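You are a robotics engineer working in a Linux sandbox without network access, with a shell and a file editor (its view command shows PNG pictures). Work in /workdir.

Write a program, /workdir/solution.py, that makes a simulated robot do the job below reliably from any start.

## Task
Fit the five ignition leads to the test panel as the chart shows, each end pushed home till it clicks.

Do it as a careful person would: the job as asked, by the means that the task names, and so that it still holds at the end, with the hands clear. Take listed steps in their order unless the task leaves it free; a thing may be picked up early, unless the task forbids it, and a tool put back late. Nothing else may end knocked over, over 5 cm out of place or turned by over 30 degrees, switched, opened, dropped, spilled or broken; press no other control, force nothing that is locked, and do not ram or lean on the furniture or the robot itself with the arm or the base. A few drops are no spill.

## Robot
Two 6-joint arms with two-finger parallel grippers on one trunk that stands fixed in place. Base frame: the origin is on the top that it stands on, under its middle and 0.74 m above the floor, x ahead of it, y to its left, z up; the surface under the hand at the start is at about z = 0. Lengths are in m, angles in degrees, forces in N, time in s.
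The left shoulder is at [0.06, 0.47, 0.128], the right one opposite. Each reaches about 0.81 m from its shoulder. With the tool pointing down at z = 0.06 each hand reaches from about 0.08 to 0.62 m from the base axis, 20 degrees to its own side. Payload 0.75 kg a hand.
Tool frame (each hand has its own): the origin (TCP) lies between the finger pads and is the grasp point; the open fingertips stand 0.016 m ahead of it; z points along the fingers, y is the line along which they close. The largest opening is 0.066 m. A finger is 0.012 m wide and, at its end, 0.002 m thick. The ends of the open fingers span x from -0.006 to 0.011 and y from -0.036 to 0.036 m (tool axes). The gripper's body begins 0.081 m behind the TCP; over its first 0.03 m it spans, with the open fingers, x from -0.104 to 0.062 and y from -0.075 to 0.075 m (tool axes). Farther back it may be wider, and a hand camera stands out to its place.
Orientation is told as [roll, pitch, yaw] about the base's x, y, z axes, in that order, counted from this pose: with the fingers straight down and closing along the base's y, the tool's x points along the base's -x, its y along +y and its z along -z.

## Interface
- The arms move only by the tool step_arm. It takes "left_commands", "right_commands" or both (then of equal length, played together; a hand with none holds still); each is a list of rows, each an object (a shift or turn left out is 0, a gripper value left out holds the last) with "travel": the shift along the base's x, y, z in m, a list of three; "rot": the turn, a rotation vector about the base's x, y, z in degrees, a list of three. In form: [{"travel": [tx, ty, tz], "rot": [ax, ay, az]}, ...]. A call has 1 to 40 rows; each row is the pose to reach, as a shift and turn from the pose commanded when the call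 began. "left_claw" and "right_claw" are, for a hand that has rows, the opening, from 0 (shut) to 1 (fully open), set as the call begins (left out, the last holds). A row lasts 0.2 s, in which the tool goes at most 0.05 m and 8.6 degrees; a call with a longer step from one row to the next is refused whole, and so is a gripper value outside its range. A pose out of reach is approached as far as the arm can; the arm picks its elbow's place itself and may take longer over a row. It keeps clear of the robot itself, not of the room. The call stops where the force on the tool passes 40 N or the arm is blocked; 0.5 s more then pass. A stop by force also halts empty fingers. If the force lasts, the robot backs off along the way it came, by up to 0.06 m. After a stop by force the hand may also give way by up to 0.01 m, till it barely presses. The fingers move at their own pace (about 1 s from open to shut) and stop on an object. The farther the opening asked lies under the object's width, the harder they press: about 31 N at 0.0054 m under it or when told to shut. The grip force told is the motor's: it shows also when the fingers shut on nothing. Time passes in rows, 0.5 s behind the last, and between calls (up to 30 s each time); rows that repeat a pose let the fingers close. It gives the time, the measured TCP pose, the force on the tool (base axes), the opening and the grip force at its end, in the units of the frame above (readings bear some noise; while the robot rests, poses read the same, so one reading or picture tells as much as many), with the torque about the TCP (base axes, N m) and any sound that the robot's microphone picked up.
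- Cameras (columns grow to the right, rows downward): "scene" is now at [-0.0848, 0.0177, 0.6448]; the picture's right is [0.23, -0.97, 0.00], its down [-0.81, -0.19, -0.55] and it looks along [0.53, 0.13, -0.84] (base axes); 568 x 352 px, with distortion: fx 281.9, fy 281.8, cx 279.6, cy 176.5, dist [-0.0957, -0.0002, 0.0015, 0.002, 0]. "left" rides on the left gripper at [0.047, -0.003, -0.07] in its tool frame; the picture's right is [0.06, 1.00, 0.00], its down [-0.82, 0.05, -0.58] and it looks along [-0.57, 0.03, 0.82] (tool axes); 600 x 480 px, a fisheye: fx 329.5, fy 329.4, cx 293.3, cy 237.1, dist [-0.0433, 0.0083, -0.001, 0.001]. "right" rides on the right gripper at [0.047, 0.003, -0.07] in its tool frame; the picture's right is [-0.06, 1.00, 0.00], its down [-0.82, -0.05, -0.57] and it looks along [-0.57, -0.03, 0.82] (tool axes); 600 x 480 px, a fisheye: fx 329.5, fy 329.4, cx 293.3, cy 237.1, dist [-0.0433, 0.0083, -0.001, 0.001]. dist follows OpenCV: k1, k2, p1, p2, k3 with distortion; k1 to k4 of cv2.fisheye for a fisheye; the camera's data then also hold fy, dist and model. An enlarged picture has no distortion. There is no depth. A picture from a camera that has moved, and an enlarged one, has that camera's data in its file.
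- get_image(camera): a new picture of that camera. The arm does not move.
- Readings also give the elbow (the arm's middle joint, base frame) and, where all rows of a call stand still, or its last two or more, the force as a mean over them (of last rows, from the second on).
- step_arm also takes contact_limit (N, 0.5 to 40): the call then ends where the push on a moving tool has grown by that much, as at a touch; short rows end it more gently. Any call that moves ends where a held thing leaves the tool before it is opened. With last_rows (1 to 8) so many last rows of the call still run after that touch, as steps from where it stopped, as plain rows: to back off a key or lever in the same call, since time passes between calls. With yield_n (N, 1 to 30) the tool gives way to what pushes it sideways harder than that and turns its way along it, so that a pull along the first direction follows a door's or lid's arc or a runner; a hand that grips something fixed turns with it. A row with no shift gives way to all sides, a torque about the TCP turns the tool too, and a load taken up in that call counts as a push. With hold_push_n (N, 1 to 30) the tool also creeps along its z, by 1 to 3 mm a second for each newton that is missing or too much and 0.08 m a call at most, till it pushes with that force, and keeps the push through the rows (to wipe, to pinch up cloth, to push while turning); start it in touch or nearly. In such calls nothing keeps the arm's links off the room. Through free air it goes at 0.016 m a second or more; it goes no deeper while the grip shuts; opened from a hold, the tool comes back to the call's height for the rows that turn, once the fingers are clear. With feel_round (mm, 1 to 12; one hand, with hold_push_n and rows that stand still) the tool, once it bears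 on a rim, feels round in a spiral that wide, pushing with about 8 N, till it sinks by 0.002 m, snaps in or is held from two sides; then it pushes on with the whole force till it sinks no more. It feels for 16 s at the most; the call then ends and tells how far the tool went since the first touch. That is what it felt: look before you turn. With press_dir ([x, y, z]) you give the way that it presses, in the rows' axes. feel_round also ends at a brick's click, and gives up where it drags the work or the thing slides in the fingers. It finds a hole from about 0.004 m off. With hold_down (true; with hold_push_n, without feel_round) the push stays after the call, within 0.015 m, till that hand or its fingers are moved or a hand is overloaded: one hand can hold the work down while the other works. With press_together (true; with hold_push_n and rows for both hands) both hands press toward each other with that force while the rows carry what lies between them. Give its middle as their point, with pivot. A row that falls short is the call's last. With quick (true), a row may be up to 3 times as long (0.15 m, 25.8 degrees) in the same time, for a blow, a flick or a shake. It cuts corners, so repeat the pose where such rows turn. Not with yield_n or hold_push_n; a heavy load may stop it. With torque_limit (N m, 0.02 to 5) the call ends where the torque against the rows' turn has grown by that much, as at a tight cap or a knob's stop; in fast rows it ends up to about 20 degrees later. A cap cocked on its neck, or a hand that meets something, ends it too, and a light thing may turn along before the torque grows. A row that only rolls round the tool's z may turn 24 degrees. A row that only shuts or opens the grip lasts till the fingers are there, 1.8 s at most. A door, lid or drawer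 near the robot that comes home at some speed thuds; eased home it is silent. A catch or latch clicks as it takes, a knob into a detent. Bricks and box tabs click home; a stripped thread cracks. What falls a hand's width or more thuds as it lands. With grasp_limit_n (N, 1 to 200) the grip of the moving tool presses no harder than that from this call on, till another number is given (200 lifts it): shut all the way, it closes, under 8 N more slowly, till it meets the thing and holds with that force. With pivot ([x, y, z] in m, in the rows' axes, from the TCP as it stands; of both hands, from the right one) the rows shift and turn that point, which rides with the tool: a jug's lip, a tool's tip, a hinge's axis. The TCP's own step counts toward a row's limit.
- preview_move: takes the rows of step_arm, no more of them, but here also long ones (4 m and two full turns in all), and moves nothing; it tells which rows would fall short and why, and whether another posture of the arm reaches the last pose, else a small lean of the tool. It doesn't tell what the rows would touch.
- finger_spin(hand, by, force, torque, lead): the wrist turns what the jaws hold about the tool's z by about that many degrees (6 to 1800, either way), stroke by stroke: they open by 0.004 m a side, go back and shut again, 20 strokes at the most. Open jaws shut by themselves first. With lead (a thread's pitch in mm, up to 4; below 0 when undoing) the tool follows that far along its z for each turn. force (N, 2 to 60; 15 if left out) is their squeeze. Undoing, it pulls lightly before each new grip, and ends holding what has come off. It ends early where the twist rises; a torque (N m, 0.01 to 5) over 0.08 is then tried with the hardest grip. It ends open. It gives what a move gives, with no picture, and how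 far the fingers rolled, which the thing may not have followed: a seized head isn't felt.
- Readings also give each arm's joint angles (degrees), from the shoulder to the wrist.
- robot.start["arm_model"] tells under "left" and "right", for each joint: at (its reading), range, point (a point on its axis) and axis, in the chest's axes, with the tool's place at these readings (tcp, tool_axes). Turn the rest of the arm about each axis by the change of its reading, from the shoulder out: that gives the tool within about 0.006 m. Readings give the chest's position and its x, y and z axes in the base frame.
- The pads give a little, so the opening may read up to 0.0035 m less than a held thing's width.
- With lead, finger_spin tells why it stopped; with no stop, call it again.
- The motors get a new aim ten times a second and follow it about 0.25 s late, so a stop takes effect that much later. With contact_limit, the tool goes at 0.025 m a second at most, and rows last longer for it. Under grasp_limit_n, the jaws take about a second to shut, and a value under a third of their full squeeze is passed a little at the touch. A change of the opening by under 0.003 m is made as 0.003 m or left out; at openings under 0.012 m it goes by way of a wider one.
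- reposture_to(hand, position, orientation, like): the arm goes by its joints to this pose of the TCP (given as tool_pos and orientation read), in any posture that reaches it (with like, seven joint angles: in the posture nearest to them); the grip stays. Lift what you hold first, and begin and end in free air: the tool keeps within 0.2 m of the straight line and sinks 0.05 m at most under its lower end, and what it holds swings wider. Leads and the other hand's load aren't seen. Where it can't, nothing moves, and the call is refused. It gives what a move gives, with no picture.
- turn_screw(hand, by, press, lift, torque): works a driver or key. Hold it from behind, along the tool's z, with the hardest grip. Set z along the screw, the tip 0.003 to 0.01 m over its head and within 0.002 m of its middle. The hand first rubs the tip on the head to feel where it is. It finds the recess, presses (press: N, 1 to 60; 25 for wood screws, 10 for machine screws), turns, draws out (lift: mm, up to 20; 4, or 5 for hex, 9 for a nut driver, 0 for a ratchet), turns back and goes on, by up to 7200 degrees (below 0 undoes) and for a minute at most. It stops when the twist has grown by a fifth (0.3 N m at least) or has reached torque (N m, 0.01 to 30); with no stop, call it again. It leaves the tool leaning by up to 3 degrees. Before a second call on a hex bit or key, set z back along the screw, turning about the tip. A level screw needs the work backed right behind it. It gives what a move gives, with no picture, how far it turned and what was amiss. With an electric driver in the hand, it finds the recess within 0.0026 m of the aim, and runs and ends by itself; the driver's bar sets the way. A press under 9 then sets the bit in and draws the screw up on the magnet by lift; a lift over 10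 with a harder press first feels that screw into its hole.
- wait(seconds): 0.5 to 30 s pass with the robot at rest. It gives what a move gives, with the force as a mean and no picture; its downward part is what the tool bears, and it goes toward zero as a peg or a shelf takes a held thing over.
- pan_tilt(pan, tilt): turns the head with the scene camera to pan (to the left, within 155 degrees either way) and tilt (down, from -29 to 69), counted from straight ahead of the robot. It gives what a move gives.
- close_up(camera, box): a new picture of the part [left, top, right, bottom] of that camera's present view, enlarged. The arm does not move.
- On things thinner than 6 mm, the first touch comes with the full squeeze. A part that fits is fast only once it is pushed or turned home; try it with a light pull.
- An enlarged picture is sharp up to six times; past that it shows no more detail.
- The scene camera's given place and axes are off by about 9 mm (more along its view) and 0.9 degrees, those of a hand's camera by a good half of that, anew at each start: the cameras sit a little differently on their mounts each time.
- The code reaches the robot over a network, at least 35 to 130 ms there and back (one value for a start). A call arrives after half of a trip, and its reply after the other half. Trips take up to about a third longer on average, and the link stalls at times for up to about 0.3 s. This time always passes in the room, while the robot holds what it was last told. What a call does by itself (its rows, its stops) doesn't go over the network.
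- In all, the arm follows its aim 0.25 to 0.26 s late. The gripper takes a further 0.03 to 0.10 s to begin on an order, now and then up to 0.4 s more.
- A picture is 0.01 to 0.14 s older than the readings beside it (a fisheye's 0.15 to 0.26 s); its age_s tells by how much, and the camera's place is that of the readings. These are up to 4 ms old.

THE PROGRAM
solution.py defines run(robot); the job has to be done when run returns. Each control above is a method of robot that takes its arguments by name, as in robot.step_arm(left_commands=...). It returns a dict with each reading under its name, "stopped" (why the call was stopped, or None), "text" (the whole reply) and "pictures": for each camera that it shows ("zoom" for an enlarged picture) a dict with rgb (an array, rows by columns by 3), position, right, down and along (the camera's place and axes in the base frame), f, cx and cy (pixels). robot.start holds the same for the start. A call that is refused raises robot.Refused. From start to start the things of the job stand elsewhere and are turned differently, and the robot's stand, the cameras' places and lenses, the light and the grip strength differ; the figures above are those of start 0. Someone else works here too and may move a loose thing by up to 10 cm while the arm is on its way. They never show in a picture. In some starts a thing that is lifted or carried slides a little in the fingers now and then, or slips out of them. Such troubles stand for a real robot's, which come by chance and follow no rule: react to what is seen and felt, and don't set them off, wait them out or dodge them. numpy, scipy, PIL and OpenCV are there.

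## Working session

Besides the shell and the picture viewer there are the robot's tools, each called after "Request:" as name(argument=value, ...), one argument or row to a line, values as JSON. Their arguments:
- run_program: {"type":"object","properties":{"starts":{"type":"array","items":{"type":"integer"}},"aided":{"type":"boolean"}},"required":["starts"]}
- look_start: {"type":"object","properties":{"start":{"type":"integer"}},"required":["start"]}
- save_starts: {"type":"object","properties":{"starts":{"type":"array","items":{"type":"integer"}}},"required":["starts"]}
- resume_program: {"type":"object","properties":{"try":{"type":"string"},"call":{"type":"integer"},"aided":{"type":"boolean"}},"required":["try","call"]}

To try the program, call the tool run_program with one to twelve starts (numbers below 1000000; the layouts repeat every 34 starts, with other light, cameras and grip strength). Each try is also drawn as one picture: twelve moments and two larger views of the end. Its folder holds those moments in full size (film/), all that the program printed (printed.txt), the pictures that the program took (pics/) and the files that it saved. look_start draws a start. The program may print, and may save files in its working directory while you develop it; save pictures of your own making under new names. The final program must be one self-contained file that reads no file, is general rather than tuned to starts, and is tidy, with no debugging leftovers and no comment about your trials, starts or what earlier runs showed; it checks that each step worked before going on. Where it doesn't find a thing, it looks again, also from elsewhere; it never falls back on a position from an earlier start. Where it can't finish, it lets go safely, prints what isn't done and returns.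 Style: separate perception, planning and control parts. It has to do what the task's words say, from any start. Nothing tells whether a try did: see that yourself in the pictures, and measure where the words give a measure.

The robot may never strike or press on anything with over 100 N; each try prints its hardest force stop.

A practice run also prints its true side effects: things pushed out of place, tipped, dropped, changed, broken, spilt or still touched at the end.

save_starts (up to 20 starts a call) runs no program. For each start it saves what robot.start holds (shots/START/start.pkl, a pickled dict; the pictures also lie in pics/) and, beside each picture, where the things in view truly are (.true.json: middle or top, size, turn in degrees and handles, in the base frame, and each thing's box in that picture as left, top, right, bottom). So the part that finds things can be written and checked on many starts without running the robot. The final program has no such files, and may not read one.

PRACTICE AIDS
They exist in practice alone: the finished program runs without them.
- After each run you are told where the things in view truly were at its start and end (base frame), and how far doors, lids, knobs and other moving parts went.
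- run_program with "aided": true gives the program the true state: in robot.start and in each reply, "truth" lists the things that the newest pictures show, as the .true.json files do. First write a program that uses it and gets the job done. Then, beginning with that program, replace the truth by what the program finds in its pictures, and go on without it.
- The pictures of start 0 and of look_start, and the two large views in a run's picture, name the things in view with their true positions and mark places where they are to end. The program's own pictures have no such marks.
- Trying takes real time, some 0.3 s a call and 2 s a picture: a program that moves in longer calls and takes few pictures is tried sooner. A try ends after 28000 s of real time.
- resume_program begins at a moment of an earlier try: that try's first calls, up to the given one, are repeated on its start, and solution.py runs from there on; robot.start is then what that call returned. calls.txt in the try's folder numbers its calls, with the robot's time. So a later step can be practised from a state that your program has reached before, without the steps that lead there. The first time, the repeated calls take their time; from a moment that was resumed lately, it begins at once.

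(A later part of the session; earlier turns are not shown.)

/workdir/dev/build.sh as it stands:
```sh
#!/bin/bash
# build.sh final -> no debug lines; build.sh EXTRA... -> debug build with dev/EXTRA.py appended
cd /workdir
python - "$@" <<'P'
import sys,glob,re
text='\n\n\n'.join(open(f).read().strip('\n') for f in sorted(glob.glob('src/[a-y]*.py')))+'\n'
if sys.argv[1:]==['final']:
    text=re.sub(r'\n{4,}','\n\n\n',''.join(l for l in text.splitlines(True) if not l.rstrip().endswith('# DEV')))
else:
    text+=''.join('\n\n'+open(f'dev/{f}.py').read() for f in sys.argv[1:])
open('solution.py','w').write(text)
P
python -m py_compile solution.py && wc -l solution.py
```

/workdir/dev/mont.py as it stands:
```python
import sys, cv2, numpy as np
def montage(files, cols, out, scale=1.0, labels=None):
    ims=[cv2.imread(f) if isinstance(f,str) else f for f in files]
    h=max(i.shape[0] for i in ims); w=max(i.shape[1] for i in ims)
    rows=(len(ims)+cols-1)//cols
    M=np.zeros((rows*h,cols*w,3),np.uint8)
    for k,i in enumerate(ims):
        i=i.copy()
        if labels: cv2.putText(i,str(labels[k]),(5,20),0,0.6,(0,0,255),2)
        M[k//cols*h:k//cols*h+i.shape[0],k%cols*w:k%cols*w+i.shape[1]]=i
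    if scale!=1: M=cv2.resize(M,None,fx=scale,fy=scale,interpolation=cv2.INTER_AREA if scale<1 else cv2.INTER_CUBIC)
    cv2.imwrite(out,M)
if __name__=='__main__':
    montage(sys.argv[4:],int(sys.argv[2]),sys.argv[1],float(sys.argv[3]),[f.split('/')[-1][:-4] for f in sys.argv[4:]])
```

View /workdir/view/m1.png

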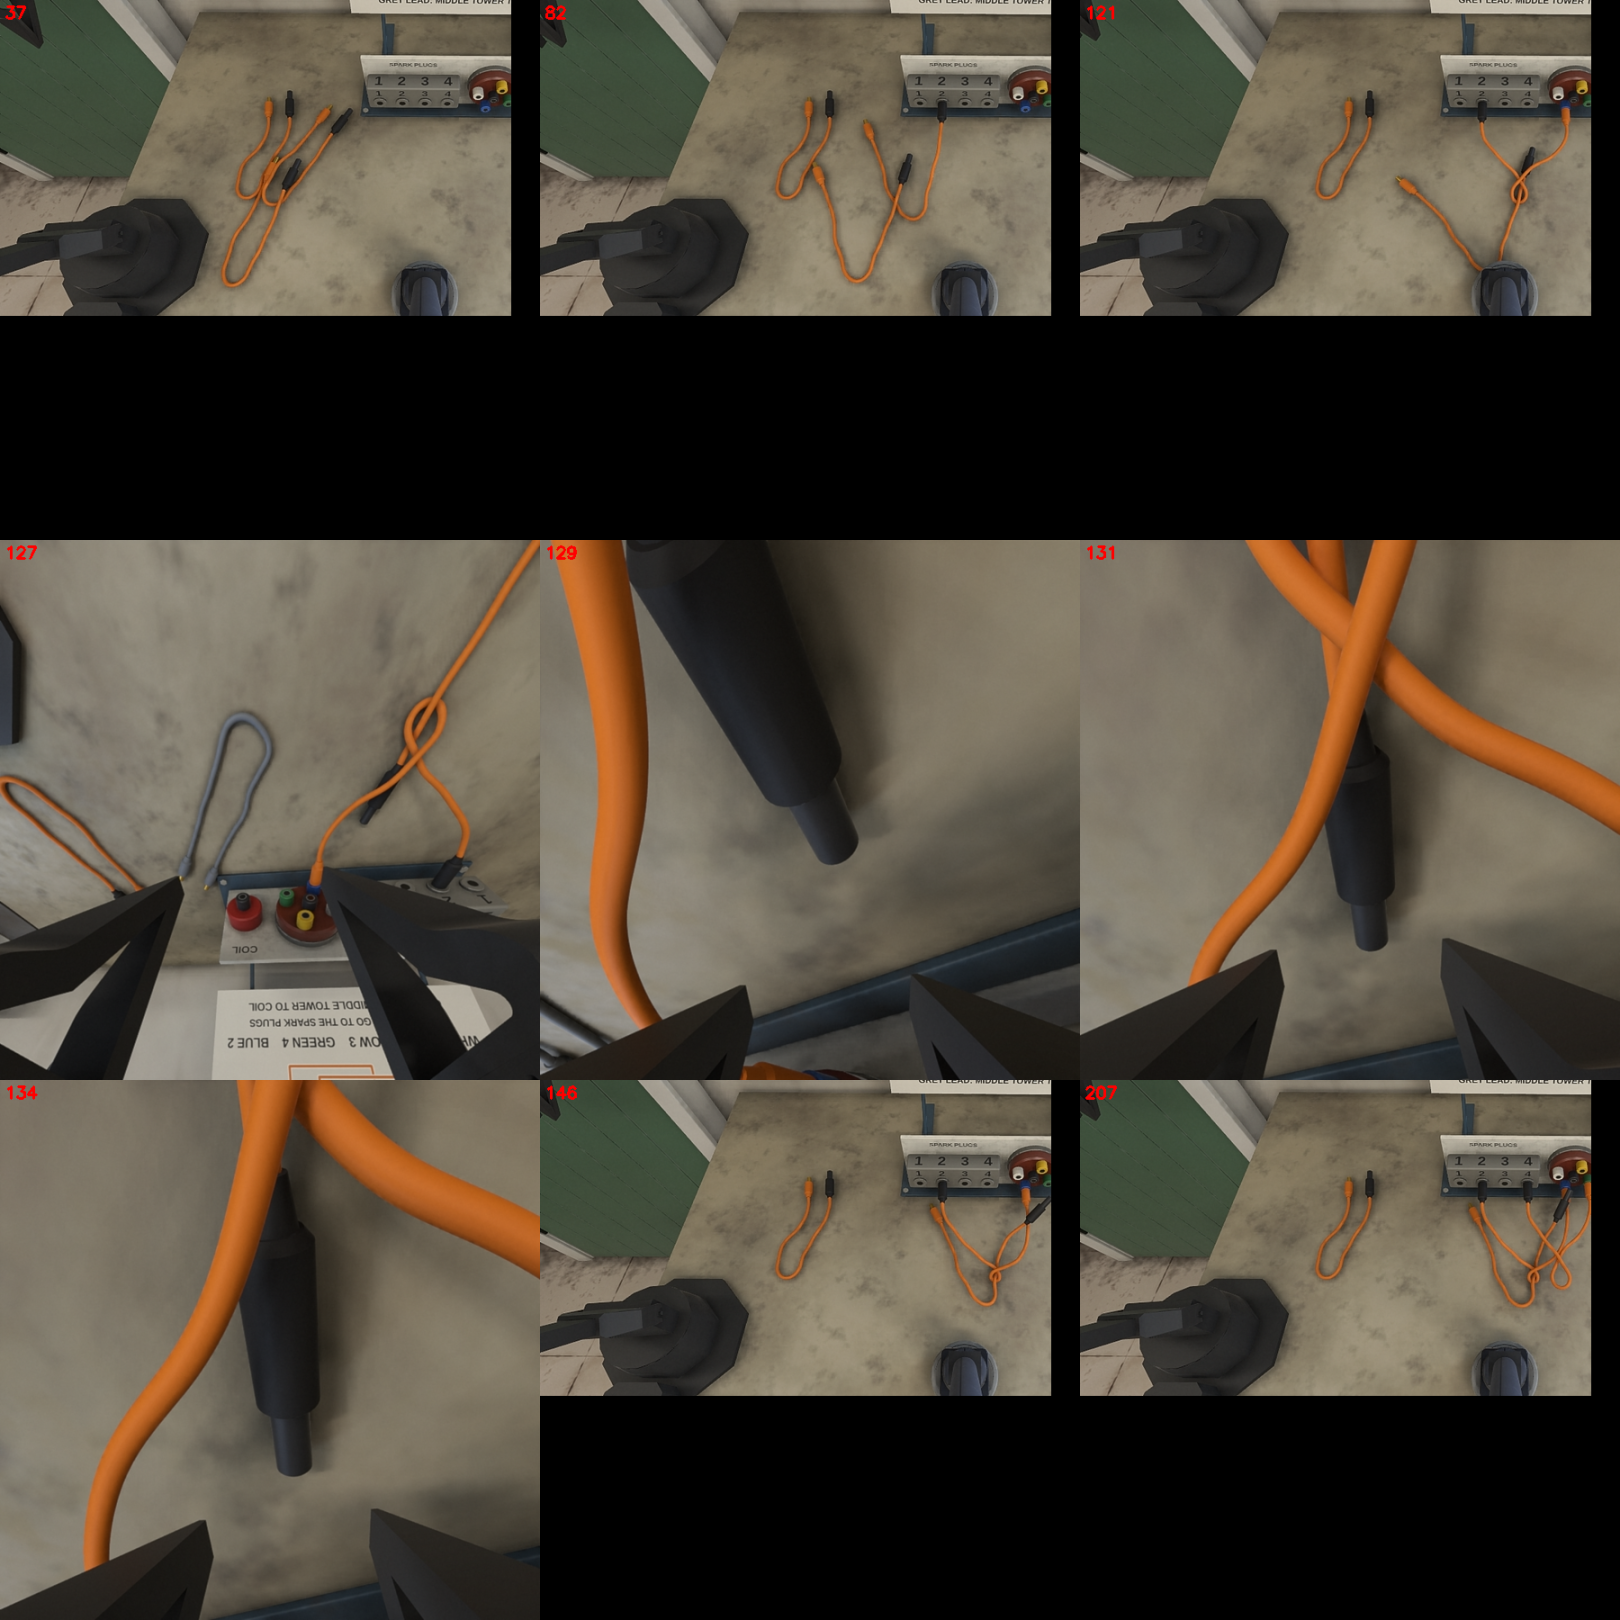

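```bash
cd /workdir && dev/build.sh logproxy && cat dev/logproxy.py dev/dec.py && sed -n 1,60p dev/lib.py && ls dev && ls runs | awk -F_start '{ if ($2%34==29) print }' | tr '\n' ' '; df -h . | tail -1
```

```text
2421 solution.py


import pickle as _pickle, traceback as _tb, time as _time
np.set_printoptions(precision=1,suppress=True,linewidth=200)
class _Proxy:
    def __init__(s,robot):
        s._r=robot; s.Refused=robot.Refused; s.start=robot.start; s.log=[('start',{},s._pack(robot.start))]; s.inside=0
    def _pack(s,r):
        r=dict(r); r['pictures']={c:{k:v for k,v in p.items() if k!='rgb'} for c,p in r.get('pictures',{}).items()}
        return r
    def __getattr__(s,name):
        def f(**k):
            t=_time.time(); r=getattr(s._r,name)(**k); s.inside+=_time.time()-t; s.log.append((name,k,s._pack(r)))
            if len(s.log)%40==0: _pickle.dump(s.log,open('log.pkl','wb'))
            return r
        return f
_run=run
_P=None
_LINES=open('notes.txt','w',buffering=1)
def note(*words):
    print('[%d]'%(len(_P.log)-1),*[round(w,4) if isinstance(w,float) else w for w in words],file=_LINES)
def run(robot):
    global _P
    _P=_Proxy(robot); t=_time.time()
    try: _run(_P)
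    except Exception:
        print(_tb.format_exc()[-700:]); note(_tb.format_exc())
    finally:
        _pickle.dump(_P.log,open('log.pkl','wb')); print('real %.0f s, in calls %.0f s, cpu %.0f s'%(_time.time()-t,_P.inside,_time.process_time()))
import sys,glob,re
for a in sys.argv[1:]:
  for f in sorted(glob.glob(f'/workdir/runs/{a}*/notes.txt')):
    out=[]
    for l in open(f):
        w=l.split()
        if len(w)<3: continue
        if w[1] in('left','right') and w[2]!='mount':
            if w[2] in('PRESS','UNPLUG'): out.append(f'{w[0]}{w[1][0]}:{w[2]}-{w[3]}')
            else:
                n=[float(x) for x in re.findall(r'-?\d+\.?\d*',l.split('[')[2])]
                out.append(f"{w[0]}{w[1][0]}:{w[2][0]}>{'~' if 'SHIFT' in l else w[3][:2]}({n[0]:.0f},{n[1]:.0f},{n[3]:.0f})"+(f'c{n[4]:.0f}' if n[4]%6>2 and 0 else ''))
        if w[1]=='grip' and ('SHIFT' in l)!=('>~' in out[-1]): out.append('=>'+('~' if 'SHIFT' in l else 'fit'))
        if w[1]=='SETBACK': out.append('!'+'_'.join(w[3:6]))
        if w[1]=='survey' and w[2]!='0': out.append('L'+w[2])
    print(f.split('/')[-2],' '.join(out).replace('L1 L2 L3','L3').replace('L1 L2','L2'))
import sys,pickle,glob,os,json
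sys.path.insert(0,'/workdir/dev')
exec(compile(''.join(open(f).read() for f in sorted(glob.glob('/workdir/src/[a-y]*.py'))),'/workdir/dev/all_src.py','exec'))
open('/workdir/dev/all_src.py','w').write(''.join(open(f).read() for f in sorted(glob.glob('/workdir/src/[a-y]*.py'))))
from mont import montage
np.set_printoptions(precision=2,suppress=True,linewidth=200)
def tool(r,h): return Pose(np.array(r[h+'_tool_pos']),Rotation.from_euler('xyz',r[h+'_orientation'],degrees=True).as_matrix()@TOOL_DOWN)
def dots(im,px,col=(0,255,0),r=0.9):
    for q in np.asarray(px).reshape(-1,2):
        if np.all(np.abs(q)<5000): cv2.circle(im,tuple(int(a) for a in q*16),int(r*16),col,-1,cv2.LINE_AA,4)
class _Pic(dict):
    def __missing__(s,k):
        if k=='rgb': return np.ascontiguousarray(cv2.imread(s['file'])[:,:,::-1])
        raise KeyError(k)
def load(run):
    log=pickle.load(open(f'/workdir/runs/{run}/log.pkl','rb'))
    files=iter(sorted((f for f in glob.glob(f'/workdir/runs/{run}/pics/*.png') if '/000_' not in f),key=lambda f:int(os.path.basename(f).split('_')[0])))
    for i,(n,k,r) in enumerate(log):
        for c,p in list(r.get('pictures',{}).items()):
            if 'png' in p: p['rgb']=cv2.imdecode(p.pop('png'),1)
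            elif 'rgb' not in p: r['pictures'][c]=_Pic(p,file=next(files) if i else f'/workdir/runs/{run}/pics/000_{c}.png')
    return log
class Done(BaseException): pass
class Replay:
    class Refused(Exception): pass
    def __init__(s,run,stop=None): s.log=load(run); s.start=s.log[0][2]; s.i=0; s.stop=stop or len(s.log)-1
    def __getattr__(s,name):
        def f(**k):
            if s.i>=s.stop: raise Done()
            s.i+=1; n,kk,r=s.log[s.i]
            if n!=name: print('DIVERGED at',s.i,n,name); raise Done()
            return r
        return f
def show_plug(view,hidden,*plugs):
    im=view.rgb[:,:,::-1].copy()
    for p,c in zip(plugs,((0,0,255),(0,255,0),(255,255,0))):
        if p is not None: dots(im,view.project(Silhouette(view,p,hidden).points),c,0.7)
    return im
def view_of(r): return View(list(r['pictures'].values())[0])
_j.py
all_src.py
b1.py
ba1.pkl
ba1.py
base0.py
build.sh
c1.py
c160.pkl
c160.py
c160b.py
c194.py
calls.py
chart.py
dec.py
dump.py
dump2.py
e10.py
e11.py
e12.py
e13.py
e14.py
e15.py
e16.py
e17.py
e18.py
e2.py
e3.py
e4.py
e5.py
e6.py
e7.py
e8.py
e9.py
ed.py
ell.py
final040.py
fing.py
fitlib.py
fits.py
g1.py
hv.py
hv2.py
jump.py
jump.sh
k1.pkl
k1.py
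k2.py
k3.pkl
k3.py
k4.py
k5.py
k6.py
k7.py
last.py
lay.py
lay2.py
lay3.py
lib.py
logproxy.py
lv.py
mk.py
mk2.py
mk3.py
mk4.py
mk5.py
mk6.py
mont.py
mp.py
mw1.py
mw1b.py
mw2.py
names.py
o1.py
old_g_control.txt
old_h_task.txt
or1.py
or2.py
or3.py
or4.py
ov1.pkl
ov1.py
ov2.py
ov3.py
ov4.py
p1.py
p2.py
p3.py
panels.pkl
panels.py
pics.py
prof.py
prof2.py
r1.py
resume.py
s1.py
s2.py
s3.py
s4.py
s5.py
smoke.py
src023
src026
src028
src029
src031
src032
src033
src034
src038
src039
st1.py
sv
sv.py
sv2.py
sv3.py
svcache.py
svlib.py
svp.py
svshow.py
t1.py
t2.py
t3.py
t4.py
t5.py
t6.py
tiles.py
tl.py
tw.py
v1.py
x1.py
008_start29 030_start29 031_start63 032_start97 033_start131 034_start165 040_start335 /dev/vda        252G  5.8G   76G   8% /
```

Request:
run_program(
  starts=[335,369,403],
)

```text
start 335: the program ran to its end; ended at 975 s after 543 calls; force stops 0; side effects: none; picture: runs/041_start335/film.png
truly, at the start (base frame, m): orange plug lead middle [0.234, 0.24, 0.007]; orange tower plug middle [0.349, 0.201, 0.007], turned -118.0 degrees; spark plug boot middle [0.332, 0.164, 0.008], turned -118.0 degrees; orange plug lead middle [0.104, 0.292, 0.005]; orange tower plug middle [0.227, 0.282, 0.008], turned -104.0 degrees; spark plug boot middle [0.215, 0.243, 0.009], turned -103.0 degrees; orange plug lead middle [0.251, 0.306, 0.004]; orange tower plug middle [0.365, 0.317, 0.008], turned -80.0 degrees; spark plug boot middle [0.372, 0.276, 0.009], turned -80.0 degrees; orange plug lead middle [0.274, -0.446, 0.003]; orange tower plug middle [0.383, -0.389, 0.008], turned -72.0 degrees; spark plug boot middle [0.396, -0.429, 0.009], turned -72.0 degrees; grey coil lead middle [0.238, -0.227, 0.003]; grey tower plug middle [0.351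, -0.272, 0.008], turned -121.0 degrees; grey tower plug middle [0.329, -0.307, 0.008], turned -121.0 degrees
truly, at the end (base frame, m): orange plug lead middle [0.227, -0.058, 0.034]; orange tower plug middle [0.324, -0.115, 0.048], turned -90.0 degrees; spark plug boot middle [0.328, 0.043, 0.062], turned -89.0 degrees; orange plug lead middle [0.227, -0.086, 0.048]; orange tower plug middle [0.324, -0.154, 0.067], turned -91.0 degrees; spark plug boot middle [0.328, -0.041, 0.062], turned 92.0 degrees; orange plug lead middle [0.231, -0.012, 0.073]; orange tower plug middle [0.324, -0.095, 0.089], turned -92.0 degrees; spark plug boot middle [0.328, 0.085, 0.062], turned -89.0 degrees; orange plug lead middle [0.217, -0.058, 0.083]; orange tower plug middle [0.324, -0.135, 0.107], turned -92.0 degrees; spark plug boot middle [0.328, 0.001, 0.062], turned -90.0 degrees; grey coil lead middle [0.213, -0.166, 0.055]; grey tower plug middle [0.324, -0.213, 0.07], turned -91.0 degrees; grey tower plug middle [0.324, -0.125, 0.078], turned -90.0 degrees; short shaft middle [0.27, -0.767, 0.046], turned -90.0 degrees
Setback at socket coil: the right arm has no clear way
All five leads are fitted.
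real 1323 s, in calls 1235 s, cpu 91 s

start 369: the program ran to its end; ended at 683 s after 379 calls; force stops 1, the hardest at 50 N; side effects: none; picture: runs/041_start369/film.png
truly, at the start (base frame, m): orange plug lead middle [0.234, 0.24, 0.007]; orange tower plug middle [0.349, 0.201, 0.007], turned -118.0 degrees; spark plug boot middle [0.332, 0.164, 0.008], turned -118.0 degrees; orange plug lead middle [0.104, 0.292, 0.005]; orange tower plug middle [0.227, 0.282, 0.008], turned -104.0 degrees; spark plug boot middle [0.215, 0.243, 0.009], turned -103.0 degrees; orange plug lead middle [0.251, 0.306, 0.004]; orange tower plug middle [0.365, 0.317, 0.008], turned -80.0 degrees; spark plug boot middle [0.372, 0.276, 0.009], turned -80.0 degrees; orange plug lead middle [0.274, -0.446, 0.003]; orange tower plug middle [0.383, -0.389, 0.008], turned -72.0 degrees; spark plug boot middle [0.396, -0.429, 0.009], turned -72.0 degrees; grey coil lead middle [0.238, -0.227, 0.003]; grey tower plug middle [0.351, -0.272, 0.008], turned -121.0 degrees; grey tower plug middle [0.329, -0.307, 0.008], turned -121.0 degrees
truly, at the end (base frame, m): orange plug lead middle [0.229, -0.008, 0.059]; orange tower plug middle [0.324, -0.095, 0.088], turned -92.0 degrees; spark plug boot middle [0.328, 0.085, 0.062], turned -89.0 degrees; orange plug lead middle [0.223, -0.034, 0.042]; orange tower plug middle [0.324, -0.114, 0.049], turned -91.0 degrees; spark plug boot middle [0.328, 0.043, 0.062], turned -89.0 degrees; orange plug lead middle [0.221, -0.07, 0.082]; orange tower plug middle [0.324, -0.135, 0.107], turned -91.0 degrees; spark plug boot middle [0.328, 0.001, 0.062], turned -90.0 degrees; orange plug lead middle [0.217, -0.094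, 0.047]; orange tower plug middle [0.324, -0.154, 0.067], turned -90.0 degrees; spark plug boot middle [0.328, -0.041, 0.062], turned -89.0 degrees; grey coil lead middle [0.213, -0.167, 0.058]; grey tower plug middle [0.324, -0.213, 0.07], turned -91.0 degrees; grey tower plug middle [0.324, -0.125, 0.078], turned -90.0 degrees; short shaft middle [0.27, -0.767, 0.046], turned -90.0 degrees
Setback at socket coil: the fingers have not caught the plug alone
All five leads are fitted.
real 855 s, in calls 793 s, cpu 64 s

start 403: the program ran to its end; ended at 725 s after 394 calls; force stops 1, the hardest at 49 N; side effects: none; picture: runs/041_start403/film.png
truly, at the start (base frame, m): orange plug lead middle [0.234, 0.24, 0.007]; orange tower plug middle [0.349, 0.201, 0.007], turned -118.0 degrees; spark plug boot middle [0.332, 0.164, 0.008], turned -118.0 degrees; orange plug lead middle [0.104, 0.292, 0.005]; orange tower plug middle [0.227, 0.282, 0.008], turned -104.0 degrees; spark plug boot middle [0.215, 0.243, 0.009], turned -103.0 degrees; orange plug lead middle [0.251, 0.306, 0.004]; orange tower plug middle [0.365, 0.317, 0.008], turned -80.0 degrees; spark plug boot middle [0.372, 0.276, 0.009], turned -80.0 degrees; orange plug lead middle [0.274, -0.446, 0.003]; orange tower plug middle [0.383, -0.389, 0.008], turned -72.0 degrees; spark plug boot middle [0.396, -0.429, 0.009], turned -72.0 degrees; grey coil lead middle [0.238, -0.227, 0.003]; grey tower plug middle [0.351, -0.272, 0.008], turned -121.0 degrees; grey tower plug middle [0.329, -0.307, 0.008], turned -121.0 degrees
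truly, at the end (base frame, m): orange plug lead middle [0.228, -0.007, 0.059]; orange tower plug middle [0.324, -0.095, 0.088], turned -92.0 degrees; spark plug boot middle [0.328, 0.085, 0.062], turned -89.0 degrees; orange plug lead middle [0.224, -0.035, 0.042]; orange tower plug middle [0.324, -0.114, 0.049], turned -91.0 degrees; spark plug boot middle [0.328, 0.043, 0.062], turned -90.0 degrees; orange plug lead middle [0.22, -0.069, 0.082]; orange tower plug middle [0.324, -0.135, 0.107], turned -91.0 degrees; spark plug boot middle [0.328, 0.001, 0.062], turned -89.0 degrees; orange plug lead middle [0.217, -0.094, 0.047]; orange tower plug middle [0.324, -0.154, 0.067], turned -90.0 degrees; spark plug boot middle [0.328, -0.041, 0.062], turned -90.0 degrees; grey coil lead middle [0.213, -0.168, 0.056]; grey tower plug middle [0.324, -0.213, 0.07], turned -91.0 degrees; grey tower plug middle [0.324, -0.125, 0.078], turned -89.0 degrees; short shaft middle [0.27, -0.767, 0.046], turned -90.0 degrees
All five leads are fitted.
real 901 s, in calls 835 s, cpu 68 s
```

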